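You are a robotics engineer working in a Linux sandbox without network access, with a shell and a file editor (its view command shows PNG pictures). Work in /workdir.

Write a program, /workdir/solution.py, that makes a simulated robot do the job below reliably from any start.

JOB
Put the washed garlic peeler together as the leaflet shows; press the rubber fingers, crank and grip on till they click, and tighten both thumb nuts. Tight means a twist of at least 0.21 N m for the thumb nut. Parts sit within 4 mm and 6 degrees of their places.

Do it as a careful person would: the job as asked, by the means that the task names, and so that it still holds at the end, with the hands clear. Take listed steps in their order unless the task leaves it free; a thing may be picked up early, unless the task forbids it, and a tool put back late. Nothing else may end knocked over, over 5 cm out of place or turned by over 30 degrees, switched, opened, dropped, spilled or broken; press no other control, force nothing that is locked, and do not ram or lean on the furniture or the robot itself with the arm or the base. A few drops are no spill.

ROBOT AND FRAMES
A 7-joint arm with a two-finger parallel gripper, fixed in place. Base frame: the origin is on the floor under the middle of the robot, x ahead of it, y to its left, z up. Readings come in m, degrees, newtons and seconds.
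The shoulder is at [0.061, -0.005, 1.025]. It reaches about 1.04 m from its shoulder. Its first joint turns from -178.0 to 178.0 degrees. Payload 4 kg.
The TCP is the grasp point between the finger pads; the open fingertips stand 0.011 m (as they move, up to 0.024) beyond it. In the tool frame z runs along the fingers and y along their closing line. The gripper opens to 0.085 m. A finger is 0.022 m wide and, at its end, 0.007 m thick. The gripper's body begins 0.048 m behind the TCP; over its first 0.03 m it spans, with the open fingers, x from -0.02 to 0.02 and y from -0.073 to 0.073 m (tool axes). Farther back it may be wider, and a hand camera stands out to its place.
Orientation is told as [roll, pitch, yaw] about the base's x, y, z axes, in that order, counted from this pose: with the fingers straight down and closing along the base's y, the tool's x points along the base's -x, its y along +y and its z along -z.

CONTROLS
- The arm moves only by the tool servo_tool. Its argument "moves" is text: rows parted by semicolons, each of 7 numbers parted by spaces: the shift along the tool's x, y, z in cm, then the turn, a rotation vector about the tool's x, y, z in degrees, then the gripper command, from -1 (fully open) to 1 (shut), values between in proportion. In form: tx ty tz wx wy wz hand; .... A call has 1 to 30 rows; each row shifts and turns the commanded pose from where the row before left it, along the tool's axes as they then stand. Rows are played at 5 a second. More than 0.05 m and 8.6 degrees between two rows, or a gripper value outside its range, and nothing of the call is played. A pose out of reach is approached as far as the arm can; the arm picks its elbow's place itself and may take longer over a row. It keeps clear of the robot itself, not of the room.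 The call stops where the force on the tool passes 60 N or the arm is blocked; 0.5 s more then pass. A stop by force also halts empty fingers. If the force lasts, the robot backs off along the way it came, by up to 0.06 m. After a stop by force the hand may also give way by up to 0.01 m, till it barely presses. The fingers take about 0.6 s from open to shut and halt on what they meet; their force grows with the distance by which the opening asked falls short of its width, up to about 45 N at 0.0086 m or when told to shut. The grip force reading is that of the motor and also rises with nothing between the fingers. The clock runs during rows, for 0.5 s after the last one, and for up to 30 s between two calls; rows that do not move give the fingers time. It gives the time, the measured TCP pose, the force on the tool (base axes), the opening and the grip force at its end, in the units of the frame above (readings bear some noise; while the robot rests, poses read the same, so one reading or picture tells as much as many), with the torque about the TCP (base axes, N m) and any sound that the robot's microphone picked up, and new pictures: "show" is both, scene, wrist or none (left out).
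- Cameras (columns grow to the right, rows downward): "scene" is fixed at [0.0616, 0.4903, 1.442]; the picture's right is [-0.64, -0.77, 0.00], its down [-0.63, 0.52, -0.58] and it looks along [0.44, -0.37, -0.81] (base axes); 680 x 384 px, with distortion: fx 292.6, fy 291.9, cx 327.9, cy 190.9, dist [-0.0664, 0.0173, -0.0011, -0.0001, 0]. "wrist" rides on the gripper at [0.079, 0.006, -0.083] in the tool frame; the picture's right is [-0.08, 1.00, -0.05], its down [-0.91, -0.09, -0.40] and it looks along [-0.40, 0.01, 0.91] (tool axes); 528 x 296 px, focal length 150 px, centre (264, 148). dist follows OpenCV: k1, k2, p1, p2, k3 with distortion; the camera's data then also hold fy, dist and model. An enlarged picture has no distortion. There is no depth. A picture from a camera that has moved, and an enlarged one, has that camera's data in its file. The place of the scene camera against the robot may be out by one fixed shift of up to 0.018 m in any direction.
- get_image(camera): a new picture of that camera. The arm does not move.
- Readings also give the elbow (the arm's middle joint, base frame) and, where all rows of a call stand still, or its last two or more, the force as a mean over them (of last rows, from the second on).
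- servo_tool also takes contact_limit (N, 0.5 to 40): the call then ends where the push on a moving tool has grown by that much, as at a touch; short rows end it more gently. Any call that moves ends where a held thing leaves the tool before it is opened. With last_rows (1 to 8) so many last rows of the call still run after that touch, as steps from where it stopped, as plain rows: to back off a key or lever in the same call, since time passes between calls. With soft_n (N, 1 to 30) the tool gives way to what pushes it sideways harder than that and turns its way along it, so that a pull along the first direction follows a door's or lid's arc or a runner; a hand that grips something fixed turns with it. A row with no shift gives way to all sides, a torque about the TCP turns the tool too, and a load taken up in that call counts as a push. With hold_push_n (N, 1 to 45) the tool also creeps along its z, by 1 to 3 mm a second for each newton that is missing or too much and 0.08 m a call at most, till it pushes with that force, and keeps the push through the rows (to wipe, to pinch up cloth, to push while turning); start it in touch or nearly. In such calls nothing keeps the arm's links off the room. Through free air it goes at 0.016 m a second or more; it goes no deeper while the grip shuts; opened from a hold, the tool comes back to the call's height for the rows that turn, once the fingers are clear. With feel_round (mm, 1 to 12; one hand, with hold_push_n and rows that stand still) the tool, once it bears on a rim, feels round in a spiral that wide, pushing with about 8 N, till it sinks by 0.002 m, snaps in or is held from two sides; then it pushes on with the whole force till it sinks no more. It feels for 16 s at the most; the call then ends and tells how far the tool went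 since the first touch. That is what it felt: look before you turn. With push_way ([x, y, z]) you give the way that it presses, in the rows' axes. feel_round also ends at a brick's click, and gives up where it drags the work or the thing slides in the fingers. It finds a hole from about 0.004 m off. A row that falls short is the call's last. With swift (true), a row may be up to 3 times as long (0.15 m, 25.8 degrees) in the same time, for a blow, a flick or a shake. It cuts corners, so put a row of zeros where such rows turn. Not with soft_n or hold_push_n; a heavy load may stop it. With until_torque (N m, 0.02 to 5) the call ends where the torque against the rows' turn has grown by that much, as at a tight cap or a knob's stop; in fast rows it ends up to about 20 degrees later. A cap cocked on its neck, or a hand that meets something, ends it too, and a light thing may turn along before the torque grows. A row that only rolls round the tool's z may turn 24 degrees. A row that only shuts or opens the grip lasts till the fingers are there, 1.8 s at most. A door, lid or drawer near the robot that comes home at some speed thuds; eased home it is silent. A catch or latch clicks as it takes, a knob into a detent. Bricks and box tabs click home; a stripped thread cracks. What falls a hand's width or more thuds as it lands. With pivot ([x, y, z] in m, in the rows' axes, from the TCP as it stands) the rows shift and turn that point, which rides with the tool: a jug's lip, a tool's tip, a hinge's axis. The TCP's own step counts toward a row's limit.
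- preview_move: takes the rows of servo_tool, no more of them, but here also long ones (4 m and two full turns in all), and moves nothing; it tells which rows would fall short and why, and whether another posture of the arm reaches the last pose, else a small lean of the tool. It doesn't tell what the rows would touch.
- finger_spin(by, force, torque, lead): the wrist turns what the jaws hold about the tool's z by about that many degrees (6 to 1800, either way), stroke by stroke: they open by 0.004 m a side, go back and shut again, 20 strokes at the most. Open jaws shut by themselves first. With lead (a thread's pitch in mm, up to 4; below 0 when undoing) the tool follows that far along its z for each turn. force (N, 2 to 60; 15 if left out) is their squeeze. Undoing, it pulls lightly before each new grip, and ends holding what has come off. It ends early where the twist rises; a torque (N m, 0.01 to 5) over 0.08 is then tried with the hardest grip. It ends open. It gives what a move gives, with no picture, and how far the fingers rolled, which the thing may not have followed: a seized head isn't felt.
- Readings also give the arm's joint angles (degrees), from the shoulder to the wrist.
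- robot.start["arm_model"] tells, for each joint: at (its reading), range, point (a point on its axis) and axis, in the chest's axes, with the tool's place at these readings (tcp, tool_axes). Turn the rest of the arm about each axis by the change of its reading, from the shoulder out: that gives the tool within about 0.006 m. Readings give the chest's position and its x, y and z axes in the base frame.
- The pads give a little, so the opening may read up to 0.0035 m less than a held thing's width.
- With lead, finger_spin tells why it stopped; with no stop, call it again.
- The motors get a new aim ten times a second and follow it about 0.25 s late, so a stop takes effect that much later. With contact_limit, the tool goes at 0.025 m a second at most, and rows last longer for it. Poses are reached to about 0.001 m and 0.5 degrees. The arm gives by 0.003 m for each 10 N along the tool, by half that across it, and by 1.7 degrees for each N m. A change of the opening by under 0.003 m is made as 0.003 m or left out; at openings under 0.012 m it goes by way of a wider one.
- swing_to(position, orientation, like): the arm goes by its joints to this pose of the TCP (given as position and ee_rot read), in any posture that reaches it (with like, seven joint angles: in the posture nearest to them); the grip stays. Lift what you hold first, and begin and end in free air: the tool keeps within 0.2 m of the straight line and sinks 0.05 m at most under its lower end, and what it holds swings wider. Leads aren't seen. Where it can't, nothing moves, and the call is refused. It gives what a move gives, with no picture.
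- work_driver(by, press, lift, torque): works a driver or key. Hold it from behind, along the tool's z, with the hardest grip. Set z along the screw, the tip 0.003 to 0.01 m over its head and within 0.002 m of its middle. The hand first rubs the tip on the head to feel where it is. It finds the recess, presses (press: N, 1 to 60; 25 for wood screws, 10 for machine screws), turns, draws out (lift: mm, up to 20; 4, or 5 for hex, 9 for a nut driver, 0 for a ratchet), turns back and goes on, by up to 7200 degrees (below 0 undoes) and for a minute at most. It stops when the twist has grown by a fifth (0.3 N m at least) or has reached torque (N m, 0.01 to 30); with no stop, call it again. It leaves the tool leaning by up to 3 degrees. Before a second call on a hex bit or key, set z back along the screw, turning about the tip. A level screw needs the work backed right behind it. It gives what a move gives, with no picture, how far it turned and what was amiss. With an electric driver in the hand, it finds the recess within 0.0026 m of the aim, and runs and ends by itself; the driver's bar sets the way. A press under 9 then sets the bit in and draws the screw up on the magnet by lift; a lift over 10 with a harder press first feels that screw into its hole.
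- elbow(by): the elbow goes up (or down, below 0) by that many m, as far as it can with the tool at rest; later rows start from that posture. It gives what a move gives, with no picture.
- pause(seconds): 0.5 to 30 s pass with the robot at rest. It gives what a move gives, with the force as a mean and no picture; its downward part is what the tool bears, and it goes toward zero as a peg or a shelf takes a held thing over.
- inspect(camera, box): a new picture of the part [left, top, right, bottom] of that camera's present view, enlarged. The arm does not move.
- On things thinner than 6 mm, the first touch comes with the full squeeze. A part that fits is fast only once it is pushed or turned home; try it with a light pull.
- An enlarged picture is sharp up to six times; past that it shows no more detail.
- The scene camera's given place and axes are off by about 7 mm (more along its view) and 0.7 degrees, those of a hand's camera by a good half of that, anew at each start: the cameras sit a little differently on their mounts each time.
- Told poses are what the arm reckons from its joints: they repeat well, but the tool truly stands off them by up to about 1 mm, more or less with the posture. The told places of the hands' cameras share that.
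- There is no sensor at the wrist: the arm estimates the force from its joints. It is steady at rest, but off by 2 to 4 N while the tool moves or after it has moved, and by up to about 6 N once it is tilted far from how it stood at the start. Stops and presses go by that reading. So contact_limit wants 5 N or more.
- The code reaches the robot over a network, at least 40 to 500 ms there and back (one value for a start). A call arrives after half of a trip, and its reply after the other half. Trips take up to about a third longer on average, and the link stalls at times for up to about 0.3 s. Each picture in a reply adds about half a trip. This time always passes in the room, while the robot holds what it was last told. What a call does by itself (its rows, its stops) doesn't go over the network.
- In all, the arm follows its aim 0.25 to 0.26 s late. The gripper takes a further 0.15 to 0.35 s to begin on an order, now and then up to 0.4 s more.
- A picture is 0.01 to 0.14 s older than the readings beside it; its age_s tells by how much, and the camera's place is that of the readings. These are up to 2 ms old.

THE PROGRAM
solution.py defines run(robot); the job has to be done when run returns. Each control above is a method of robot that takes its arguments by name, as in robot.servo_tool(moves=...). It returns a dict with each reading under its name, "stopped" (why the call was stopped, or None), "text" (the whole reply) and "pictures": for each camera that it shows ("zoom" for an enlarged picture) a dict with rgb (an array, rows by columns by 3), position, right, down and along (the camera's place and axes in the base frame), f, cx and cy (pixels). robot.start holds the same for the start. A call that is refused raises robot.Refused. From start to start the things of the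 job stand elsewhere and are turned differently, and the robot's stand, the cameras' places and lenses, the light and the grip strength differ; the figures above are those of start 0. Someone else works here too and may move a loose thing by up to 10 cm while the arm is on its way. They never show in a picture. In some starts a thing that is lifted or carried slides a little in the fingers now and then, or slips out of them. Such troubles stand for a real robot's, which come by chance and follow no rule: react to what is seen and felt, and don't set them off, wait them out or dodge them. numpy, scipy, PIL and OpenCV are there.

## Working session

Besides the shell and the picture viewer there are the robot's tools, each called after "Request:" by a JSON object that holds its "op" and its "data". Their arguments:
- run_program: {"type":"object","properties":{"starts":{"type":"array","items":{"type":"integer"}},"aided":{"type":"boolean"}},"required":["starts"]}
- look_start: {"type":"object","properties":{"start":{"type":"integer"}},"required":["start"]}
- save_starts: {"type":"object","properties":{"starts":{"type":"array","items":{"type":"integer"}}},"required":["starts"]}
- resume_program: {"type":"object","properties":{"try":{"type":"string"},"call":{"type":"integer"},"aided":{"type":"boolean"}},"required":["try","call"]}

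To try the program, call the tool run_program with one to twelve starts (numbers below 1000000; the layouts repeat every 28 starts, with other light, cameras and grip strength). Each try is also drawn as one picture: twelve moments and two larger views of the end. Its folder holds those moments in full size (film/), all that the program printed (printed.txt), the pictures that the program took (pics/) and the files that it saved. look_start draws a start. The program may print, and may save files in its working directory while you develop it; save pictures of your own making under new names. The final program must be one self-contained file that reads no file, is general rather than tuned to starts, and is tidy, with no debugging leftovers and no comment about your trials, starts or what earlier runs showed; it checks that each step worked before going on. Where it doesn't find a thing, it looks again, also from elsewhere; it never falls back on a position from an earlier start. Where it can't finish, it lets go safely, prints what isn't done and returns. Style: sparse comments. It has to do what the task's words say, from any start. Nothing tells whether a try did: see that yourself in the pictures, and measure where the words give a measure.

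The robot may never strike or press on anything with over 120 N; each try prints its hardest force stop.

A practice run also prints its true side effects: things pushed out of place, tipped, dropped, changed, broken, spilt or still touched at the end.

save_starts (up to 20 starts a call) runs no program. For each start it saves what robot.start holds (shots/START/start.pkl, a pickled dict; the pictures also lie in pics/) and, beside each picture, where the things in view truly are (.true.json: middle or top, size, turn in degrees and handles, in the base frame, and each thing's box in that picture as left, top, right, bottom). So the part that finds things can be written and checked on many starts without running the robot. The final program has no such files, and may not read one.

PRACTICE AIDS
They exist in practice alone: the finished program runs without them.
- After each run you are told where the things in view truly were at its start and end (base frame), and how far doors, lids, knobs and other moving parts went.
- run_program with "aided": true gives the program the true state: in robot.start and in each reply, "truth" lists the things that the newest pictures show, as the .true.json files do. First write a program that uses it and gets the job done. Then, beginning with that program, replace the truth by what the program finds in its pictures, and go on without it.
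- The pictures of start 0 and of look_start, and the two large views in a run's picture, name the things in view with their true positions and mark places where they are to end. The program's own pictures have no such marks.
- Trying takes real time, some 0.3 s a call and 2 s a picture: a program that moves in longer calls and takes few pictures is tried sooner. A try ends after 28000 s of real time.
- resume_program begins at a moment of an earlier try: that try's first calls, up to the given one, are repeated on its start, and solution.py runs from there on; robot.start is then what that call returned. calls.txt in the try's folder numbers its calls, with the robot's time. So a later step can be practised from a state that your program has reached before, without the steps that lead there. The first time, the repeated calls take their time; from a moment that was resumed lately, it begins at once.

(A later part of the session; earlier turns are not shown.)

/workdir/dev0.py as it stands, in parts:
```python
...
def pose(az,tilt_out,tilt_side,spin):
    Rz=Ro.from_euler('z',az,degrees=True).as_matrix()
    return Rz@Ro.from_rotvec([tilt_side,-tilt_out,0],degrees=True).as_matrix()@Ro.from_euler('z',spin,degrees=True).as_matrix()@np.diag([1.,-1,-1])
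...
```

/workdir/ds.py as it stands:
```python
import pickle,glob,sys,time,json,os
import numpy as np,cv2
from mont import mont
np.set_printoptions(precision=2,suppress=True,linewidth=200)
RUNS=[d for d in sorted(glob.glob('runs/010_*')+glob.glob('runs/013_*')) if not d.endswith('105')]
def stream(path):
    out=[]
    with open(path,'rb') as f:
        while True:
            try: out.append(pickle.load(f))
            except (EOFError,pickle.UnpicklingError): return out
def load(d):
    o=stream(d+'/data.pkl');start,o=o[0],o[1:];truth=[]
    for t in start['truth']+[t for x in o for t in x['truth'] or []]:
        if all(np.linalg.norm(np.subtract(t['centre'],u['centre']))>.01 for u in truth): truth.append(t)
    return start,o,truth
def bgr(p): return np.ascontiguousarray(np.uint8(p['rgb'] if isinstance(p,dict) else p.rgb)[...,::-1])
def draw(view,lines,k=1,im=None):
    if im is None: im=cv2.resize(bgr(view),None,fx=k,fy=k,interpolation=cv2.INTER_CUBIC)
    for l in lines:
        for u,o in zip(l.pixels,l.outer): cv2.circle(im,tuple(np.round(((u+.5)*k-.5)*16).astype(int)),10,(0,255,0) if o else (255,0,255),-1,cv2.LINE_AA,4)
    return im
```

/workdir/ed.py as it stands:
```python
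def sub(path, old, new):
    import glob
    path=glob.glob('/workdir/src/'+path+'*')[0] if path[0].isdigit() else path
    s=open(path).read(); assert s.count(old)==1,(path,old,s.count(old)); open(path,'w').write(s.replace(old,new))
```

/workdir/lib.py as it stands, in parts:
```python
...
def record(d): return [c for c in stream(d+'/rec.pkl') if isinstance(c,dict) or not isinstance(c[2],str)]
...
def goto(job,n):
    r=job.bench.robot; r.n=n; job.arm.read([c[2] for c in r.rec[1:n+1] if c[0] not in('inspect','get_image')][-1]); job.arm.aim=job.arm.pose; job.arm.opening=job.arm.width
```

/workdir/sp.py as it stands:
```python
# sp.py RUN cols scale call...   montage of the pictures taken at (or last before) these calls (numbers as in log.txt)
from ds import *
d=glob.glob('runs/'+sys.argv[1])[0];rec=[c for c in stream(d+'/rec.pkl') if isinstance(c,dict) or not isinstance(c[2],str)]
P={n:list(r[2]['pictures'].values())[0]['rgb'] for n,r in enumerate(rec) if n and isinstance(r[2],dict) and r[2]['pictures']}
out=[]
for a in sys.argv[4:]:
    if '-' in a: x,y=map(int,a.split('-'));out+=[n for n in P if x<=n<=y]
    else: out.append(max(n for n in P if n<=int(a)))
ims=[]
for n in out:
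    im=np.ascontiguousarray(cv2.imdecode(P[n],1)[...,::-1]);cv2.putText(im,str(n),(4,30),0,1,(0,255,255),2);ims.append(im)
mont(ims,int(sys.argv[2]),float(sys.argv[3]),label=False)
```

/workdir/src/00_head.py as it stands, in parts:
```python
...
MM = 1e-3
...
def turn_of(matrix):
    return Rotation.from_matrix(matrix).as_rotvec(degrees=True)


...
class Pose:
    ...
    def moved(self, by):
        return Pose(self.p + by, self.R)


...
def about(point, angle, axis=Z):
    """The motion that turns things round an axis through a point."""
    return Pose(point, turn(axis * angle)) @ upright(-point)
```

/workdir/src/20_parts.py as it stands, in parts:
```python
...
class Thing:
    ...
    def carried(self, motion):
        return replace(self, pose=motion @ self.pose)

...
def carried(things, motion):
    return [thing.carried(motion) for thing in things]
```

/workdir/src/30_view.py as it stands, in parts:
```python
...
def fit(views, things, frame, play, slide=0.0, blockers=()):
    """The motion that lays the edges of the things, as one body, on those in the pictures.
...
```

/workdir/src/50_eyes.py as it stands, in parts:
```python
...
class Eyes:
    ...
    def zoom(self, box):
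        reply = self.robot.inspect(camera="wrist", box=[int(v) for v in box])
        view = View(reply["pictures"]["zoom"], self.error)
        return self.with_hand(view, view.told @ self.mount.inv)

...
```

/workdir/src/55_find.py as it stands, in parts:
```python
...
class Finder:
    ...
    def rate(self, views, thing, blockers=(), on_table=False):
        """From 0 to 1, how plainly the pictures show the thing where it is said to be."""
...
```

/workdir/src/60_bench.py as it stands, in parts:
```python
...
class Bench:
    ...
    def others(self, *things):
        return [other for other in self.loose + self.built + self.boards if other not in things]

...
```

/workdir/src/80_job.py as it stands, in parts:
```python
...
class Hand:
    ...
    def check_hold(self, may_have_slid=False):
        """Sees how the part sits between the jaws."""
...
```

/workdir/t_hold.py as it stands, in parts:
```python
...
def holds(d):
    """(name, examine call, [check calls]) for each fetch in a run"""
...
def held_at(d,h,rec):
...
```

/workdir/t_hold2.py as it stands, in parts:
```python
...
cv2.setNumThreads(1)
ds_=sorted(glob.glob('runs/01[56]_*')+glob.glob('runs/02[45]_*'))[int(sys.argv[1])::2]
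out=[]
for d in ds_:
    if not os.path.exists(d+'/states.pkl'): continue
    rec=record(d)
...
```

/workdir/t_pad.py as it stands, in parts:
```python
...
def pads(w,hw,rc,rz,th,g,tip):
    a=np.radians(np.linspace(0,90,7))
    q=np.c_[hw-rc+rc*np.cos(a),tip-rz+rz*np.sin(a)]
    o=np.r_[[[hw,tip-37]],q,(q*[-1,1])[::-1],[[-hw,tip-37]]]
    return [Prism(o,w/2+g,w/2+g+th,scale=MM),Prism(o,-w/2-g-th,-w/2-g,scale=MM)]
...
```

```bash
cd /workdir && export OMP_NUM_THREADS=1; awk '$1>=420 && $1<=500' runs/025_start157/log.txt | cut -c1-190; python sp.py 025_start157 3 0.6 424 431 435 467 473 477
```

```text
 420  582.6 p107 examine bush[608  96 745] tilt0 s0.79
 424  586.7 p108 check_hold bush change [0.  0.  0.2] [-0.2 -0.1 -0. ] score 0.96 w 24.0
 425  587.9 p108 fetch bush tool err [-0.   0.1 -0. ] [-0.  -0.  -0.1] width 24.0/25.1 j [  9  49  -2  81   2  50 -26]
 428  591.9 p109 sight rotor moved [-0.3 -0.3] score 0.70
 431  594.2 p110 check_hold bush* change [ 0.5 -0.   1. ] [ 0.   0.4 -0. ] score 0.74 w 24.0
 433  599.2 p110    > servo_tool {'contact_limit': 8} z864.9 F [0.1, -0.1, -0.3] w24.0 stopped in row 16: touch
 434  600.4 p110    > servo_tool {'contact_limit': 8} z864.9 F [0.8, -0.1, -0.2] w24.0 stopped in row 4: touch
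 434  600.4 p110 lower err [ 0.2 -0.3  7.1] [ 0.   0.1 -0.1] F [ 0.8 -0.1 -0.2]
 435  600.4 p111 check_hold bush* change [-0.3 -0.   0.3] [ 0.1 -0.3 -0. ] score 0.78 w 24.0
 436  609.6 p111    > servo_tool {'hold_push_n': 8, 'feel_round': 4} z862.6 F [-0.8, 1.1, -0.6] w24.0 the tool went since the first touch: [-0.0001, 0.0013, -0.002] | stopped in row 5: it sa
 437  611.4 p111    > servo_tool {'contact_limit': 8} z862.7 F [-1.2, 1.7, -0.4] w24.0 stopped in row 5: touch
 437  611.4 p111 lower err [ 0.2 -0.4  4.7] [-0.1 -0.2  0.2] F [-1.2  1.7 -0.4]
 442  616.5 p111 press way [ -1.9   1.1 -12. ] now [ 1.1  0.9 -0.9] [-0.   0.1 -0. ] F [-1.3  0.4 -1.9]
 447  623.5 p111    > servo_tool {'contact_limit': 8} z870.2 F [0.1, 0.4, 0.7] w16.3 stopped in row 8: touch
 448  625.0 p111    > servo_tool {'contact_limit': 8} z870.2 F [-0.4, 0.5, 1.6] w16.3 stopped in row 4: touch
 457  635.1 p111    > servo_tool {} z867.7 F [-0.3, 1.1, 0.4] w13.1 stopped in row 6: the held thing left the tool
 457  635.1 p111 press way [ -5.4   2.1 -24. ] now [ 0.5 -0.6 -2.5] [-0.1  0.   0.1] F [-0.3  1.1  0.4]
 458  636.1 p111 press_on end [ 0.1 -0.5  0.3]
 459  636.1 p112 glance True [0.4 0.  0. ] [ 0. -0. -0.] score 0.79
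 459  636.1 p112 mount bush cpu 47 TRUE brass bush [ 0.8 -0.5  1.5] tilt 0 ======
 461  640.1 p113 grasp cost 1.2 att [ 0.  0.  0. -3.] w33 r0.61
 463  642.3 p114 examine stopper[576 331 748] tilt0 s0.84
 467  646.9 p115 check_hold stopper change [-0.6 -0.   0.2] [-0.1 -0.1 -0. ] score 0.76 w 32.0
 468  648.0 p115 fetch stopper tool err [0.1 0.8 0.5] [0.2 0.1 0.2] width 32.0/32.8 j [ 27  56 -11  66  10  59  -9]
 470  651.9 p116 sight lid moved [-0.2  0.4] score 0.82
 473  654.0 p117 check_hold stopper* change [0.5 0.  2.1] [-0.   0.2 -0. ] score 0.70 w 32.0
 475  657.2 p117    > servo_tool {'contact_limit': 8} z882.7 F [-1.1, -0.5, 1.8] w32.0 stopped in row 7: touch
 476  658.5 p117    > servo_tool {'contact_limit': 8} z882.6 F [-1.2, -0.7, 1.4] w32.0 stopped in row 4: touch
 476  658.5 p117 lower err [ 0.1 -0.1  7.2] [ 0.1 -0.4 -0. ] F [-1.2 -0.7  1.4]
 477  658.5 p118 check_hold stopper* change [-0.1 -0.   0.3] [ 0.  -0.1  0. ] score 0.71 w 32.0
 482  664.0 p118 press way [ -1.7   0.5 -12. ] now [ 0.1 -0.2 -4.4] [0. 0. 0.] F [-0.7 -0.5  1. ]
 486  670.0 p118    > servo_tool {'contact_limit': 8} z886.9 F [-1.2, 0.5, 1.2] w0.0 stopped in row 8: touch
 487  671.3 p118    > servo_tool {'contact_limit': 8} z886.9 F [-0.8, 0.0, 0.9] w0.0 stopped in row 4: touch
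 495  679.9 p118 press way [ -4.    1.2 -21. ] now [ 0.5  1.  -1.3] [0. 0. 0.] F [-0.8 -0.4  1.3]
 496  680.9 p118 press_on end [1.2 1.1 0.9]
 497  680.9 p119 glance True [ 0.6 -0.7 -0. ] [ 0. -0.  0.] score 0.91
 497  680.9 p119 mount stopper cpu 49 TRUE feed stopper [ 0.9 -0.   1.3] tilt 0 ======
 499  683.3 p120 grasp cost 0.0 att [ 0.  0.  0. 56.] w27 r0.59
```

View /workdir/v/m.png

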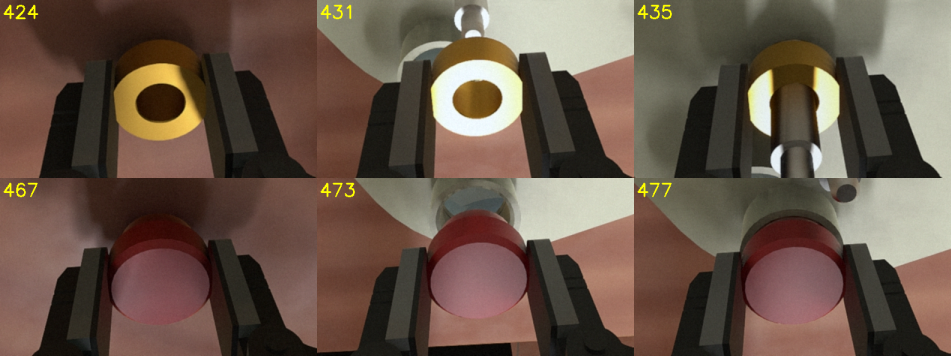

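```bash
cd /workdir && export OMP_NUM_THREADS=1; python - <<'E'
from ed import sub
sub('80','''        """Sees how the part sits between the jaws."""
''','''        """Sees how the part sits between the jaws: off sideways when just taken, sagged or swung later on."""
''')
sub('80','''        guesses = [(thing, [1, 0.3, 0.3, 0.3, 1, spin], 0)]
        for sag, swing in product((0, 6 * MM), (0, 12, -12)) if may_have_slid else ():
            slid = thing.carried(about(pads.p, swing, pads.R[:, 1]).moved(-Z * sag))
            guesses.append((slid, [3, 0.3, 3, 0.3, 6, spin], 0.08))
        best = 0.25
        for guess, play, doubt in guesses:
            found = guess.carried(fit([view], [guess], pads, play, 5 * MM, others))
            score = bench.finder.rate([view], found, others) - doubt
''','''        swings, play, best = [0], [1, 0.3, 0.3, 0.3, 1, spin], 0.25
        if may_have_slid:
            swings, play = [0, 12, -12], [0.1, 0.1, 4, 0.1, 1, spin]
            best = 0.3 + bench.finder.rate([view], thing, others)
        for swing in swings:
            guess = thing.carried(about(pads.p, swing, pads.R[:, 1]))
            found = guess.carried(fit([view], [guess], pads, play, 6 * MM, others))
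            score = bench.finder.rate([view], found, others) - abs(swing) / 100
''')
E
cat > t_hold3.py <<'E'
from t_hold import *
cv2.setNumThreads(1)
ds_=sorted(glob.glob('runs/01[56]_*')+glob.glob('runs/02[45]_*'))[int(sys.argv[1])::2]
N=0
for d in ds_:
    if not os.path.exists(d+'/states.pkl'): continue
    rec=record(d)
    for h in holds(d):
        if len(h[-1])<2: continue
        try:
            job=held_at(d,h,rec); b=job.bench; job.hand.check_hold(); v=b.eyes.zoom([0]*4); ref=b.finder.rate([v],b.held.carried(v.tool),b.others())
            for n in h[-1][1:]:
                goto(job,n); v=b.eyes.zoom([0]*4); old=b.held.pose; s0=b.finder.rate([v],b.held.carried(v.tool),b.others()); job.hand.check_hold(True); N+=1
                if b.held.pose is not old: print(d[5:],h[0],h[3],n,'ref %.2f s0 %.2f -> %.2f'%(ref,s0,b.finder.rate([v],b.held.carried(v.tool),b.others())),((b.held.pose.p-old.p)/MM).round(1),turn_of(b.held.pose.R@old.R.T).round(1))
        except Trouble as e: print(d,h[:2],repr(e))
print(N)
E
(python t_hold3.py 0 & python t_hold3.py 1; wait) 2>&1 | sort | tail -50
```

```text
016_start142 collar 0 59 ref 0.72 s0 0.26 -> 0.64 [-0.1 -0.  -1.1] [-0.  -0.3 -0. ]
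016_start143 finger 90 173 ref 0.00 s0 0.61 -> 0.94 [0.  0.  0.8] [-0.   0.1  0. ]
016_start145 rotor 0 155 ref 0.82 s0 0.36 -> 0.76 [-2.2 -0.1 -1.4] [ 0.1 -2.1 -0.3]
016_start145 rotor 0 166 ref 0.82 s0 0.18 -> 0.82 [ 6.8  0.2 -0.1] [-0.1  6.4  1.7]
016_start145 rotor 0 90 ref 0.82 s0 0.45 -> 0.75 [0.2 0.2 5.5] [-0.1  0.2 -2.3]
025_start157 bush 0 431 ref 0.96 s0 0.36 -> 0.75 [-0.1 -0.   1.6] [ 0.  -0.1 -0. ]
025_start157 stopper 0 473 ref 0.75 s0 0.33 -> 0.71 [-0.2  0.   2.8] [-0.  -0.4 -0. ]
025_start160 finger 0 607 ref 0.72 s0 0.23 -> 0.94 [-0.   0.2  2. ] [-0.  0.  0.]
025_start162 finger 0 636 ref 0.74 s0 0.15 -> 0.70 [-0.   0.   1.9] [ 0.  -0.1  0. ]
025_start163 drum 0 429 ref 0.81 s0 0.51 -> 0.81 [ 0.1 -0.   2.9] [ 0.   0.1 -0. ]
330
335
```

```bash
cd /workdir && grep -v "elbow" runs/025_start155/log.txt | awk '$1>=217 && $1<=420' | cut -c1-210
```

```text
 217  319.6 p060 press_on end [ -4.1  -7.5 -28.9]
 221  324.7 p062 TROUBLE the finger isn't seen in its place
 226  330.2 p064 candidates finger[601 389 746] tilt90 s0.95, finger[579 442 746] tilt90 s0.88, finger[343 422 746] tilt90 s0.87, finger[598 385 753] tilt0 s0.51, finger[600 388 753] tilt180 s0.44
 230  334.9 p066 candidates finger[459 329 795] tilt0 s0.97, finger[459 328 795] tilt180 s0.78, finger[421 357 788] tilt90 s0.64, finger[460 336 788] tilt90 s0.44, finger[418 356 795] tilt180 s0.34
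 230  334.9 p066 search missing []
 232  338.1 p067 grasp cost 7.2 att [ 28.  11.   0. -69.] w16 r0.52
 235  343.3 p068 examine finger[459 329 795] tilt0 s0.92
 239  348.2 p069 check_hold finger change [1.2 0.1 0.4] [ 0.1 -0.5 -0. ] score 0.91 w 15.6
 240  349.5 p069 fetch finger tool err [-0.3 -0.1  1.3] [ 0.1 -0.2 -0.2] width 15.6/15.9 j [ 34  53  20  72 -39  81 -34]
 243  355.8 p070 check_hold finger* change [-0.5 -0.   0.8] [-0.1 -1.2  0. ] score 0.81 w 15.6
 245  358.9 p070    > servo_tool {'contact_limit': 6} z778.6 F [-2.7, -0.4, 2.6] w15.6 stopped in row 5: touch
 247  361.5 p070 set_down finger[556 228 753] tilt0 s0.00 att [-26.  12.   0.  65.] j [42 58 10 63 15 77 49]
 247  361.5 p070 grasp cost 5.0 att [  0.   0.   0. -55.] w16 r0.55
 249  367.1 p071 TROUBLE the finger isn't where it was seen
 254  373.5 p073 candidates finger[601 390 746] tilt90 s0.95, finger[579 442 746] tilt90 s0.87, finger[343 422 746] tilt90 s0.85, finger[557 223 753] tilt180 s0.69, finger[558 223 754] tilt0 s0.65
 254  373.5 p073 search missing []
 256  376.7 p074 grasp cost 9.3 att [ 0.  0.  0. 73.] w16 r0.53
 259  381.4 p075 examine finger[554 173 746] tilt90 s0.53
 259  381.4 p075 grasp cost 3.2 att [-40.  20.   0.  63.] w16 r0.53
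 262  385.7 p076 TROUBLE the finger isn't where it was seen
 267  393.4 p078 candidates finger[601 389 746] tilt90 s0.95, finger[579 442 746] tilt90 s0.87, finger[343 423 746] tilt90 s0.82, finger[560 241 753] tilt180 s0.71, finger[561 242 754] tilt0 s0.68
 267  393.4 p078 search missing []
 269  396.5 p079 grasp cost 19.2 att [-40.  20.   0.  63.] w16 r0.56
 272  402.2 p080 examine finger[560 241 753] tilt180 s0.72
 274  406.1 p080 TROUBLE the jaws don't get down round the finger
 277  410.6 p081 grasp cost 22.2 att [  15.  -42.    0. -160.] w16 r0.54
 280  418.2 p082 examine finger[561 242 753] tilt180 s0.68
 282  422.2 p082 TROUBLE the jaws don't get down round the finger
 286  432.9 p082    > swing_to {'position': [0.4655849035576679, 0.29242334537883746, 1.0984902409239123], 'orientation': [0, 0, -144.2103826919244], 'like': [35.78961730807562, 25, 0, 65, 0, 90, 0]} z1098.7 F 
 288  434.9 p083 grasp cost 4.6 att [ 12. -43.   0.  15.] w16 r0.65
 292  441.0 p084 examine finger[601 389 746] tilt90 s0.90
 296  445.8 p085 check_hold finger change [0.4 0.8 0.3] [-0.2  0.4  0. ] score 0.70 w 13.9
 297  447.1 p085 fetch finger tool err [-0.5 -0.2 -0. ] [0.  0.3 0.1] width 13.9/15.9 j [ 22  51  -9 108  29 -23  -6]
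 301  454.7 p086 check_hold finger* change [-3.4 -0.5  4. ] [-0.1 -8.   0. ] score 0.60 w 13.9
 303  458.0 p086    > servo_tool {'contact_limit': 6} z776.8 F [1.2, -1.5, 0.5] w13.9 stopped in row 5: touch
 305  460.5 p086 set_down finger[571 318 753] tilt0 s0.00 att [ 37.  -0.   0. -90.] j [ 10  60  -7  63 -31  71 -60]
 305  460.5 p086 grasp cost 5.0 att [ 0.  0.  0. -2.] w16 r0.60
 307  465.5 p087 examine finger[573 314 754] tilt0 s0.97
 311  470.3 p088 check_hold finger change [0.3 0.1 0.1] [-0.  -0.1 -0. ] score 0.88 w 13.6
 312  471.6 p088 fetch finger tool err [-0.1 -0.1 -0.4] [0.1 0.1 0. ] width 13.6/15.9 j [28 54 -8 69  7 57 -6]
 314  475.0 p089 sight rotor moved [9.7 9.4] score 0.57
 317  478.5 p090 check_hold finger* change [-0.1  0.   0.1] [-0.  -0.2 -0. ] score 0.84 w 13.6
 319  482.1 p090 lower err [-0.1  0.  -0.5] [0.  0.  0.2] F [-0.3 -0.3  1.6]
 324  487.2 p090 press way [-0.2  0.7 -9. ] now [-1.   0.5 -9.5] [ 0.1  0.1 -0. ] F [-2.6 -0.1  2.1]
 331  496.7 p090 press way [-0.4  0.5 -3. ] now [-0.1 -0.1 -1.1] [0. 0. 0.] F [-1.1  1.1  1.9]
 332  497.8 p090 press_on end [-0.2  0.3 -4.4]
 336  501.9 p092 measure finger off [-0.3  1.7 -9.9] z 32.0 tilt 0.9 score 0.30
 336  501.9 p092 mount finger cpu 40 TRUE rubber finger [ -0.3   1.1 -23.2] tilt 0 ======
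 338  504.2 p093 grasp cost 5.1 att [  8.  29.   0. -15.] w16 r0.52
 340  507.1 p094 examine finger[344 423 746] tilt90 s0.96
 344  511.7 p095 check_hold finger change [0.5 0.1 0.2] [-0.   0.6 -0. ] score 0.84 w 13.9
 345  513.0 p095 fetch finger tool err [0.8 0.2 0.6] [-0.2  0.1 -0.2] width 13.9/15.9 j [ 49  68 -11  47   3  94 -15]
 349  519.9 p096 check_hold finger* change [0.  0.1 0. ] [-0.  0. -0.] score 0.97 w 13.9
 353  525.7 p096 set_down finger[301 423 753] tilt0 s0.00 att [-59.  -8.   0. -83.] j [  97   59    7   90   51   70 -148]
 353  525.7 p096 grasp cost 4.4 att [  0.   0.   0. -60.] w16 r0.49
 356  530.9 p097 examine finger[301 424 754] tilt0 s0.98
 360  535.7 p098 check_hold finger change [0.3 0.1 0.2] [-0.  -1.2 -0. ] score 0.86 w 13.6
 361  537.0 p098 fetch finger tool err [ 0.1  0.6 -0. ] [-0.2 -0.1 -0. ] width 13.6/15.9 j [ 45  45 -25  96  26  45 -82]
 363  539.5 p099 sight rotor moved [ 2.7 -1.9] score 0.68
 366  542.8 p100 check_hold finger* change [-0.1  0.1  0.1] [-0.1 -0.2 -0. ] score 0.84 w 13.6
 368  546.3 p100 lower err [ 0.8 -0.4 -0.2] [ 0.2 -0.1 -0.2] F [-0.9 -0.6  1.7]
 373  551.4 p100 press way [-0.7 -0.5 -9. ] now [-0.7 -0.5 -9.1] [0.1 0.1 0. ] F [-1.1  0.3  1.2]
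 381  567.0 p100 press way [-0.5 -0.2 -3. ] now [-0.5 -0.4 -2.1] [0. 0. 0.] F [-2.2 -0.3  1.8]
 382  568.1 p100 press_on end [-0.9 -0.7 -6. ]
 386  573.9 p102 measure finger off [  0.2  -0.6 -23.7] z 18.2 tilt 0.0 score 0.99
 386  573.9 p102 mount finger cpu 44 TRUE rubber finger [  0.   -0.5 -23.2] tilt 0 ======
 388  576.5 p103 grasp cost 9.6 att [  0.   0.   0. -57.] w16 r0.68
 391  580.7 p104 examine finger[579 442 746] tilt90 s0.94
 395  585.2 p105 check_hold finger change [0.5 0.1 0.5] [ 0.   1.1 -0. ] score 0.96 w 13.9
 396  587.2 p105 fetch finger tool err [0.4 0.7 0.8] [ 0.   0.  -0.1] width 13.9/15.9 j [ 44  66  14  42 -13  72 -51]
 399  596.3 p106 check_hold finger* change [-0.   0.1  0.1] [0.  0.3 0. ] score 0.97 w 13.9
 403  601.4 p106 set_down finger[331 483 746] tilt90 s0.00 att [-1. -0.  0. 99.] j [ 51  49 -20  82  21  52  83]
 403  601.4 p106 grasp cost 1.6 att [-60.  -8.   0. -83.] w16 r0.55
 407  611.4 p107 examine finger[332 482 746] tilt90 s0.90
 411  616.0 p108 check_hold finger change [-0.5  0.4  0.4] [ 0.  -0.7 -0. ] score 0.91 w 13.9
 412  617.3 p108 fetch finger tool err [-0.2 -0.1  0.1] [-0.1 -0.  -0. ] width 13.9/15.9 j [  99   68   18   76   43   68 -136]
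 416  623.5 p109 check_hold finger* change [-4.1 -0.5  5.9] [ 0.1 -5.6  0. ] score 0.75 w 13.9
 420  628.9 p109 set_down finger[316 468 753] tilt0 s0.00 att [ 20.  12.   0. -60.] j [ 45  56  -9  66 -11  74 -47]
 420  628.9 p109 grasp cost 5.7 att [ 0.  0.  0. 59.] w16 r0.53
```

```bash
cd /workdir && for s in 154 160 162; do echo == $s; grep -v "elbow" runs/025_start$s/log.txt | grep -B3 -m2 "can't be taken" | cut -c1-210; grep TROUBLE runs/025_start$s/log.txt | cut -c18-100 | uniq -c | head -30; grep calibrate runs/025_start$s/log.txt; done
```

```text
== 154
 255  349.4 p066 TROUBLE the finger isn't seen in its place
 260  354.7 p068 candidates finger[251 527 746] tilt90 s0.93, finger[252 526 753] tilt0 s0.88, finger[254 524 753] tilt180 s0.86, finger[354 280 746] tilt90 s0.84, finger[256 523 753] tilt0 s0.76
 260  354.7 p068 search missing []
 262  357.5 p069 TROUBLE the finger lies where it can't be taken
 265  362.1 p070 TROUBLE the finger lies where it can't be taken
      1 TROUBLE the finger isn't seen in its place
     12 TROUBLE the finger lies where it can't be taken
  33   43.6 p019 calibrate E [-2.8 -0.  -6. ] [ 0.2  0.1 -0.4] base [518.3 325.  738.5] 156.7 scale 0.9553 q 0.98
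== 160
 543  744.2 p128 TROUBLE the finger isn't seen in its place
 548  749.6 p130 candidates finger[593 373 747] tilt90 s0.70, finger[581 358 747] tilt90 s0.68, finger[411 214 746] tilt90 s0.57, finger[579 352 753] tilt0 s0.47, finger[411 206 753] tilt0 s0.28
 548  749.6 p130 search missing []
 550  753.2 p131 TROUBLE the finger lies where it can't be taken
 553  757.4 p132 TROUBLE the finger lies where it can't be taken
      3 TROUBLE the finger isn't seen in its place
      1 TROUBLE the finger can't be lined up as it is held
      1 TROUBLE the finger isn't seen in its place
      1 TROUBLE the finger can't be lined up as it is held
      1 TROUBLE the finger isn't seen in its place
      2 TROUBLE the finger lies where it can't be taken
      1 TROUBLE the arm was stopped on its way: stopped in row 8: the held thing left the t
     11 TROUBLE the finger lies where it can't be taken
  31   36.3 p019 calibrate E [ 0.4 -0.2  5.9] [ 0.1  0.1 -0.1] base [481.1 286.9 738.9] 82.5 scale 0.9633 q 0.99
== 162
 426  665.4 p105 candidates finger[667 240 747] tilt90 s0.94, finger[283 498 747] tilt90 s0.85, finger[547 448 754] tilt0 s0.27, finger[600 506 747] tilt90 s0.27, finger[743 136 747] tilt90 s0.25
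 430  670.5 p107 candidates finger[470 338 794] tilt0 s0.95, finger[438 322 794] tilt0 s0.81, finger[469 338 794] tilt180 s0.81, finger[444 304 787] tilt90 s0.76, finger[439 321 794] tilt180 s0.65
 430  670.5 p107 search missing []
 432  673.6 p108 TROUBLE the finger lies where it can't be taken
      1 TROUBLE the finger isn't seen in its place
      1 TROUBLE the arm was stopped on its way: out of reach
      1 TROUBLE the finger can't be lined up as it is held
      2 TROUBLE the finger isn't seen in its place
      1 TROUBLE the finger lies where it can't be taken
      1 TROUBLE the finger can't be held the right way
      1 TROUBLE the arm was stopped on its way: stopped in row 3: the held thing left the t
      3 TROUBLE the finger can't be lined up as it is held
      1 TROUBLE the arm was stopped on its way: stopped in row 13: the held thing left the 
      2 TROUBLE the finger can't be lined up as it is held
  32   42.2 p019 calibrate E [-0.9  0.3 -0.2] [-0.3 -0.   0.2] base [467.7 302.2 739.9] 148.0 scale 0.9474 q 0.98
```

```bash
cd /workdir && export OMP_NUM_THREADS=1; grep -v "elbow" runs/025_start154/log.txt | awk '$1>=262' | cut -c1-190 | head -40; grep take_stock runs/025_start154/log.txt | cut -c1-900;  python sp.py 025_start154 3 0.7 258 260 262 265; cp v/m.png v/m1.png; python sp.py 025_start160 3 0.7 546 548 550 553 850
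```

```text
 262  357.5 p069 TROUBLE the finger lies where it can't be taken
 265  362.1 p070 TROUBLE the finger lies where it can't be taken
 268  365.5 p071 grasp cost 2.1 att [ 46. -38.   0.  50.] w15 r0.39
 272  373.5 p072 examine finger[354 282 746] tilt90 s0.88
 272  373.5 p072 grasp cost 2.4 att [-32.  32.   0.  45.] w15 r0.42
 276  382.3 p073 examine finger[353 282 746] tilt90 s0.97
 280  386.7 p074 check_hold finger change [ 0.9 -0.1  0.2] [0.  0.5 0. ] score 0.45 w 13.7
 281  387.7 p074 fetch finger tool err [-0.5  0.2  0.8] [-0.1  0.4 -0.1] width 13.7/15.3 j [67 62 13 73 12 85 29]
 285  394.4 p075 check_hold finger* change [0.3 0.6 7. ] [-0.1 13.6 -0. ] score 0.83 w 13.7
 289  399.3 p075 set_down finger[344 346 753] tilt0 s0.00 att [ 29. -10.   0.  71.] j [ 22  39  -8 111 -43  39 128]
 289  399.3 p075 grasp cost 3.3 att [0. 0. 0. 9.] w15 r0.45
 291  403.1 p076 examine finger[346 342 753] tilt0 s0.98
 295  407.7 p077 check_hold finger change [ 0.4 -0.1  0.2] [-0.  -1.2 -0. ] score 0.91 w 13.3
 296  408.9 p077 fetch finger tool err [-0.4  0.2  0.4] [ 0.1  0.  -0.2] width 13.3/15.3 j [ 71  41  31 106 -31  41  38]
 300  415.3 p078 sight rotor moved [1.2 0.7] score 0.91
 303  418.1 p079 check_hold finger* change [-0.1  0.   0.1] [ 0.  -0.3  0. ] score 0.95 w 13.3
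 305  421.4 p079 lower err [-0.2 -0.2  0.9] [-0.1  0.1  0.1] F [0. 1. 2.]
 309  425.2 p079    > servo_tool {} z810.0 F [-1.7, 0.6, 13.0] w14.8 heard: snap
 310  426.4 p079 press way [-0.9 -0.6 -9. ] now [ 1.4  0.5 -1.2] [0.2 0.1 0. ] F [-0.1  1.8  1.6]
 312  428.7 p079 mount finger cpu 33 TRUE rubber finger [0.9 0.  1. ] tilt 0 ======
 314  432.3 p080 grasp cost 2.5 att [-35.  15.   0.  67.] w15 r0.57
 317  437.0 p081 examine finger[250 527 746] tilt90 s0.97
 321  441.2 p082 check_hold finger change [ 0.5 -0.1  0.1] [-0.   0.2 -0. ] score 0.59 w 13.7
 322  442.3 p082 fetch finger tool err [ 0.8  0.1 -0.4] [ 0.1  0.2 -0. ] width 13.7/15.3 j [88 67  2 53 28 85 45]
 325  449.3 p083 check_hold finger* change [0.1 0.1 0. ] [-0.  -0.1 -0. ] score 0.93 w 13.7
 329  454.2 p083 set_down finger[284 496 753] tilt0 s0.00 att [-48. -20.   0. -68.] j [ 109   55   23   97   49   46 -134]
 329  454.2 p083 grasp cost 5.7 att [0. 0. 0. 9.] w15 r0.54
 333  461.4 p084 examine finger[284 497 753] tilt0 s0.98
 337  465.9 p085 check_hold finger change [-0.2 -0.   0.1] [-0.  -0.7 -0. ] score 0.86 w 13.7
 338  466.9 p085 fetch finger tool err [-0.2  0.8  0.4] [-0.1 -0.1  0. ] width 13.7/15.3 j [ 57  49 -15  83  14  50  -2]
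 341  472.6 p086 sight rotor moved [-0.1  0.9] score 0.91
 344  476.0 p087 check_hold finger* change [-0.2 -0.1  0.1] [ 0.  -0.6  0. ] score 0.75 w 13.7
 346  479.3 p087 lower err [0.2 0.5 1. ] [-0.2 -0.   0.3] F [-0.4 -0.6  4. ]
 353  486.4 p087    > servo_tool {} z809.4 F [-3.3, -0.3, 27.6] w15.1 heard: snap
 354  487.9 p087 press way [ -2.8  -2.7 -18. ] now [ 0.1  1.8 -1.2] [0.  0.1 0. ] F [3.1 1.2 4.4]
 356  490.3 p087 mount finger cpu 37 TRUE rubber finger [0.5 1.4 1. ] tilt 0 ======
 358  494.4 p088 grasp cost 4.8 att [ 54. -26.   0.  65.] w15 r0.74
 362  501.6 p089 examine finger[303 707 746] tilt90 s0.89
 362  501.6 p089 grasp cost 11.5 att [ -3. -15.   0. -11.] w29 r0.74
 366  508.8 p090 examine finger[303 707 746] tilt90 s0.88
  33   43.6 p019 take_stock stopper[676 404 750] tilt0 s0.94, lid[573  61 750] tilt0 s0.91, finger[376 352 746] tilt90 s0.88, finger[303 706 746] tilt90 s0.87, bush[194 513 747] tilt0 s0.86, finger[478 167 746] tilt90 s0.85, finger[459 499 746] tilt90 s0.85, rotor[251 380 789] tilt0 s0.84, nut[444 231 745] tilt0 s0.84, finger[354 281 746] tilt90 s0.83, collar[604 429 744] tilt0 s0.83, finger[251 527 746] tilt90 s0.80, grip[927 188 751] tilt90 s0.79, nut[411 435 745] tilt0 s0.76, drum[727 259 774] tilt0 s0.75, crank[824 124 748] tilt0 s0.70, pan[350 579 749] tilt0 s0.65, leaflet[770 555 860] tilt60 s0.83 MISSING []
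```

View /workdir/v/m1.png

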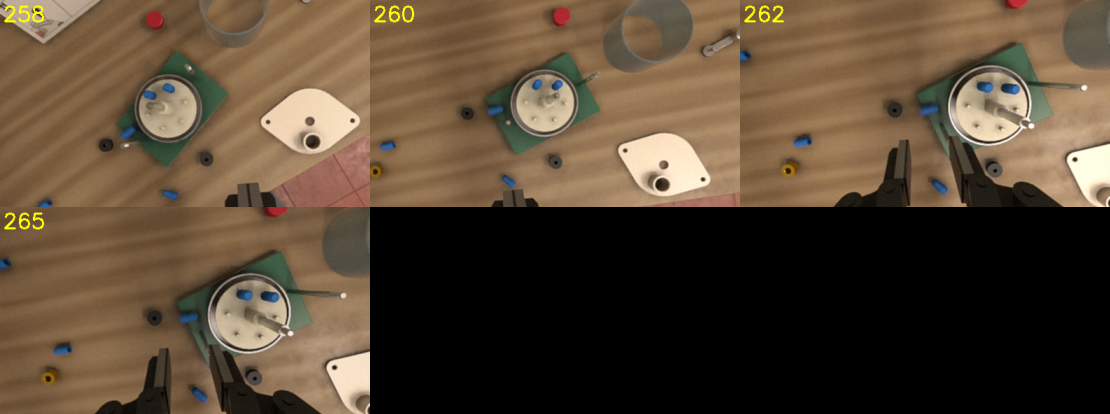

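View /workdir/v/m.png

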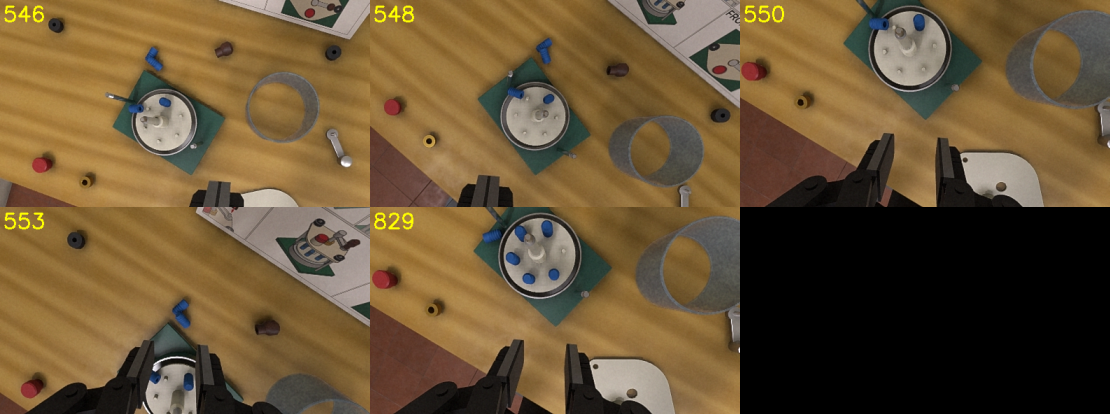

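```bash
cd /workdir && for s in 160 162; do echo == $s; grep -v "elbow" runs/025_start$s/log.txt | grep -B3 "can't be lined up\|out of reach" | cut -c1-210 | head -24; done; for s in 150 156 157 158 159 161 163 164; do echo == $s; grep  "TROUBLE" runs/025_start$s/log.txt | cut -c1-150; done
```

```text
== 160
 356  482.4 p093 fetch finger tool err [ 0.3 -0.4  0.5] [0.2 0.  0.2] width 13.3/15.4 j [ 46  49 -14  81  14  51  26]
 359  487.7 p094 sight rotor moved [ 0.8 -2.1] score 0.92
 362  490.4 p095 check_hold finger* change [-2.6 -0.1  4.5] [ 0.   3.7 -0. ] score 0.85 w 13.3
 362  490.4 p095 TROUBLE the finger can't be lined up as it is held
--
 502  686.3 p122 fetch finger tool err [ 0.6 -0.4  0. ] [ 0.2 -0.1  0.2] width 12.9/15.4 j [ 57  48   4  82  -4  50 -21]
 506  694.3 p123 sight rotor moved [-0.9  0.2] score 0.92
 509  697.3 p124 check_hold finger* change [-3.  -0.1  5.6] [-0.1  5.3 -0. ] score 0.81 w 12.9
 509  697.3 p124 TROUBLE the finger can't be lined up as it is held
== 162
 164  246.9 p053 examine finger[231 351 747] tilt90 s0.96
 168  252.1 p054 check_hold finger change [0.8 0.2 0. ] [-0.  -0.1  0. ] score 0.64 w 12.9
 169  253.7 p054 fetch finger tool err [-0.1  0.5  0.7] [-0.2  0.1 -0.1] width 12.9/15.2 j [83 53 18 85 -3 72 26]
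 171  261.5 p054    > servo_tool {} z800.5 F [0.4, -0.5, -0.2] w12.9 out of reach, approached as far as the arm can: row 1 (row 1: the arm would meet the robot's body; short by 0.016 m and 0.0 degrees)
 173  263.8 p054    > servo_tool {} z800.6 F [2.7, -1.1, 0.3] w12.9 out of reach, approached as far as the arm can: row 1 (row 1: the arm would meet the robot's body; short by 0.016 m and 0.0 degrees)
 174  267.9 p054 TROUBLE the arm was stopped on its way: out of reach
--
 249  398.0 p068 fetch finger tool err [-0.2  0.4  0.1] [ 0.3 -0.3  0.2] width 12.9/15.2 j [ 49  48 -12  84  12  49 -20]
 252  402.3 p069 sight rotor moved [0.6 1.2] score 0.88
 255  405.7 p070 check_hold finger* change [-3.4  0.   5.4] [-0.   4.6 -0. ] score 0.70 w 12.9
 255  405.7 p070 TROUBLE the finger can't be lined up as it is held
--
 598  925.8 p145 fetch finger tool err [-0.3  0.1  0.1] [-0.1  0.1 -0.2] width 12.9/15.2 j [ 32  57  23  65 -22  62 -53]
 601  931.8 p146 sight rotor moved [ 0.4 -0.7] score 0.87
 604  935.3 p147 check_hold finger* change [ 0.1 -0.1 -0. ] [ 0.   0.4 -0. ] score 0.97 w 14.5
 604  935.3 p147 TROUBLE the finger can't be lined up as it is held
--
 647  997.2 p156 fetch finger tool err [-0.4  0.1 -0.1] [-0.  -0.1  0.1] width 12.5/15.2 j [ 64  37  11 108 -11  36 -16]
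 650 1001.4 p157 sight rotor moved [-0.2  0. ] score 0.86
 653 1004.9 p158 check_hold finger* change [ 0.1 -0.2 -0.1] [ 0.   0.5 -0. ] score 0.92 w 14.5
 653 1004.9 p158 TROUBLE the finger can't be lined up as it is held
 656 1008.1 p159 sight rotor moved [-0.  0.] score 0.85
 659 1011.7 p160 check_hold finger* change [ 0.1 -0.  -0.1] [-0.   0.2 -0. ] score 0.97 w 14.9
 659 1011.7 p160 TROUBLE the finger can't be lined up as it is held
== 150
== 156
 191  326.0 p056 TROUBLE the finger isn't seen in its place
 267  455.6 p072 TROUBLE the arm was stopped on its way: stopped in row 15: the held thing left the tool; the commanded pose is now the measured one
 402  689.6 p101 TROUBLE the finger can't be lined up as it is held
== 157
== 158
 571  976.3 p135 TROUBLE the nut isn't where it was seen
== 159
== 161
== 163
  60   85.9 p028 TROUBLE the arm was stopped on its way: stopped in row 10: the held thing left the tool; the commanded pose is now the measured one
 268  394.6 p072 TROUBLE the jaws don't get down round the finger
 688 1289.0 p160 TROUBLE the crank didn't come up
== 164
 411  562.9 p103 TROUBLE the arm was stopped on its way: stopped in row 5: the held thing left the tool; the commanded pose is now the measured one
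 450  609.4 p115 TROUBLE the arm was stopped on its way: stopped in row 1: the held thing left the tool; the commanded pose is now the measured one
```

```bash
cd /workdir && for s in 157 158 163; do echo == $s; grep  " spin \|measure nut" runs/025_start$s/log.txt | cut -c1-150; done; grep -h "finger_spin" runs/025_start157/log.txt | cut -c1-420
```

```text
== 157
 521  707.1 p126 measure nut off [0.5 0.3 0.6] z 106.9 tilt 0.2 score 0.90
 526  776.3 p126 spin False rolled 940 [('lid', 839, -110.0, 0), ('nut', 745, -52.0, 0), ('nut', 844, 121.0, 0)]
 531  785.5 p128 measure nut off [ 0.9  0.3 -2. ] z 104.2 tilt 0.1 score 0.84
 536  840.4 p128 spin False rolled 736 [('lid', 839, -110.0, 0), ('nut', 745, -52.0, 0), ('nut', 842, 107.0, 0)]
 540  848.5 p130 measure nut off [ 0.8  0.3 -4.6] z 101.5 tilt 0.4 score 0.86
 564  876.2 p137 measure nut off [ 0.3 -0.2  0.4] z 106.7 tilt 0.7 score 0.79
 569  945.2 p137 spin False rolled 940 [('lid', 839, -110.0, 0), ('nut', 844, 96.0, 0), ('nut', 842, 107.0, 0)]
 574  954.1 p139 measure nut off [ 0.2 -0.  -2.5] z 103.7 tilt 0.6 score 0.82
 579 1023.4 p139 spin False rolled 940 [('lid', 839, -110.0, 0), ('nut', 841, -123.0, 0), ('nut', 842, 107.0, 0)]
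 584 1032.6 p141 measure nut off [ 0.2 -0.3 -5.5] z 100.6 tilt 0.4 score 0.80
 589 1096.9 p141 spin False rolled 722 [('lid', 839, -110.0, 1), ('nut', 841, -122.0, 0), ('nut', 839, 72.0, 0)]
 594 1159.5 p141 spin False rolled 413 [('lid', 839, -110.0, 0), ('nut', 840, 132.0, 0), ('nut', 840, 72.0, 0)]
 599 1178.9 p141 spin True rolled 0 [('lid', 839, -110.0, 0), ('nut', 840, 132.0, 0), ('nut', 840, 72.0, 0)]
 604 1196.6 p141 spin True rolled 2 [('lid', 839, -110.0, 0), ('nut', 840, 133.0, 0), ('nut', 840, 72.0, 0)]
 609 1201.5 p143 measure nut off [ 0.2 -0.6 -6.9] z 99.1 tilt 0.3 score 0.85
 613 1204.8 p145 measure nut off [ 0.3 -0.3 -7.3] z 98.7 tilt 0.4 score 0.77
== 158
 557  895.0 p131 measure nut off [-0.7  0.1 -1.9] z 104.4 tilt 0.6 score 0.92
 562  962.6 p131 spin False rolled 824 [('lid', 848, 5.0, 0), ('nut', 852, -45.0, 0), ('nut', 750, 128.0, 0)]
 566  968.9 p133 measure nut off [-0.5  0.2 -4.6] z 101.7 tilt 0.2 score 0.91
 604 1034.3 p145 measure nut off [-0.3  0.2 -1.9] z 104.4 tilt 0.3 score 0.93
 609 1104.7 p145 spin False rolled 930 [('lid', 848, 5.0, 0), ('nut', 852, -45.0, 0), ('nut', 852, -80.0, 0)]
 614 1114.8 p147 measure nut off [-0.6  0.3 -4.8] z 101.5 tilt 0.6 score 0.93
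 619 1155.3 p147 spin False rolled 416 [('lid', 848, 5.0, 0), ('nut', 852, -45.0, 0), ('nut', 850, -138.0, 0)]
 623 1160.5 p149 measure nut off [-0.2  0.4 -6.2] z 100.0 tilt 0.5 score 0.91
 628 1230.1 p149 spin False rolled 864 [('lid', 848, 5.0, 0), ('nut', 849, 169.0, 0), ('nut', 850, -138.0, 0)]
 633 1283.4 p149 spin False rolled 480 [('lid', 848, 5.0, 0), ('nut', 849, 169.0, 0), ('nut', 849, 77.0, 0)]
 638 1310.0 p149 spin False rolled 152 [('lid', 848, 5.0, 0), ('nut', 849, 37.0, 0), ('nut', 849, 77.0, 0)]
 643 1346.4 p149 spin False rolled 210 [('lid', 848, 5.0, 0), ('nut', 849, 37.0, 0), ('nut', 849, 76.0, 0)]
 648 1366.3 p149 spin True rolled 1 [('lid', 848, 5.0, 0), ('nut', 849, 36.0, 0), ('nut', 849, 76.0, 0)]
 653 1409.3 p149 spin False rolled 349 [('lid', 848, 5.0, 0), ('nut', 849, 36.0, 0), ('nut', 849, 75.0, 0)]
 658 1432.2 p149 spin True rolled 1 [('lid', 848, 5.0, 0), ('nut', 849, 34.0, 0), ('nut', 849, 75.0, 0)]
 663 1452.6 p149 spin True rolled 22 [('lid', 848, 5.0, 0), ('nut', 849, 34.0, 0), ('nut', 849, 75.0, 0)]
 667 1457.9 p151 measure nut off [-0.   0.1 -7.6] z 98.6 tilt 0.2 score 0.91
 671 1463.2 p153 measure nut off [-0.5  0.4 -8. ] z 98.3 tilt 0.3 score 0.94
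== 163
 575  820.0 p136 measure nut off [-2.  -0.3 -1.1] z 105.1 tilt 0.5 score 0.92
 580  888.6 p136 spin False rolled 922 [('lid', 841, 97.0, 0), ('nut', 750, -171.0, 0), ('nut', 845, -4.0, 0)]
 584  896.6 p138 measure nut off [-2.2 -0.2 -4. ] z 102.0 tilt 0.5 score 0.92
 612  931.4 p146 measure nut off [-1.3  0.4 -1.5] z 104.6 tilt 0.8 score 0.92
 617 1000.7 p146 spin False rolled 930 [('lid', 841, 97.0, 0), ('nut', 845, -17.0, 0), ('nut', 845, -4.0, 0)]
 621 1008.9 p148 measure nut off [-1.   0.5 -4.2] z 101.8 tilt 0.5 score 0.91
 626 1048.9 p148 spin False rolled 470 [('lid', 841, 97.0, 0), ('nut', 843, -128.0, 0), ('nut', 845, -4.0, 0)]
 630 1054.3 p150 measure nut off [-1.2  0.4 -5.6] z 100.3 tilt 0.6 score 0.92
 635 1122.5 p150 spin False rolled 864 [('lid', 841, 97.0, 0), ('nut', 843, -128.0, 0), ('nut', 842, -152.0, 0)]
 640 1185.8 p150 spin False rolled 583 [('lid', 841, 97.0, 0), ('nut', 842, 1.0, 0), ('nut', 842, -152.0, 0)]
 645 1210.1 p150 spin False rolled 116 [('lid', 841, 97.0, 0), ('nut', 842, 1.0, 0), ('nut', 842, 47.0, 0)]
 650 1229.9 p150 spin True rolled 1 [('lid', 841, 97.0, 0), ('nut', 842, 1.0, 0), ('nut', 842, 47.0, 0)]
 655 1247.8 p150 spin True rolled 10 [('lid', 841, 97.0, 0), ('nut', 842, 1.0, 0), ('nut', 842, 36.0, 0)]
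 659 1250.8 p152 measure nut off [-2.8  0.2 -7. ] z 98.8 tilt 0.3 score 0.93
 663 1253.8 p154 measure nut off [-1.   0.5 -7.5] z 98.3 tilt 0.6 score 0.92
 525  775.3 p126    > finger_spin {'by': 1483.9161102190403, 'torque': 0.35, 'lead': 1.25} z865.3 F [0.5, -0.2, 0.1] w40.0 fingers rolled: 940.0 | strokes: 6
 535  839.4 p128    > finger_spin {'by': 736.3024453208939, 'torque': 0.35, 'lead': 1.25} z863.6 F [-0.2, 1.5, 1.2] w40.3 fingers rolled: 736.0 | strokes: 5
 568  944.2 p137    > finger_spin {'by': 1800.0, 'torque': 0.35, 'lead': 1.25} z864.7 F [0.2, 0.5, 0.9] w40.0 fingers rolled: 940.0 | strokes: 6
 578 1022.5 p139    > finger_spin {'by': 1024.5103379197574, 'torque': 0.35, 'lead': 1.25} z863.4 F [1.5, 0.9, -0.2] w40.6 fingers rolled: 940.0 | strokes: 6
 588 1096.0 p141    > finger_spin {'by': 864.0, 'torque': 0.35, 'lead': 1.25} z861.0 F [0.4, 1.2, -1.0] w40.0 fingers rolled: 722.0 | strokes: 6 | stopped: the twist at the wrist rose to the torque asked for
 593 1158.6 p141    > finger_spin {'by': 864.0, 'torque': 0.35, 'lead': 1.25} z860.3 F [0.7, 0.8, 0.0] w40.3 fingers rolled: 413.0 | strokes: 7 | stopped: the twist at the wrist rose to the torque asked for
 598 1177.9 p141    > finger_spin {'by': 864.0, 'torque': 0.35, 'lead': 1.25} z860.9 F [0.5, 0.1, 0.7] w39.0 fingers rolled: 0.0 | strokes: 2 | stopped: the twist at the wrist rose to the torque asked for
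 603 1195.6 p141    > finger_spin {'by': 864.0, 'torque': 0.35, 'lead': 1.25} z860.8 F [0.9, 0.0, 0.7] w40.0 fingers rolled: 2.0 | strokes: 2 | stopped: the twist at the wrist rose to the torque asked for
```

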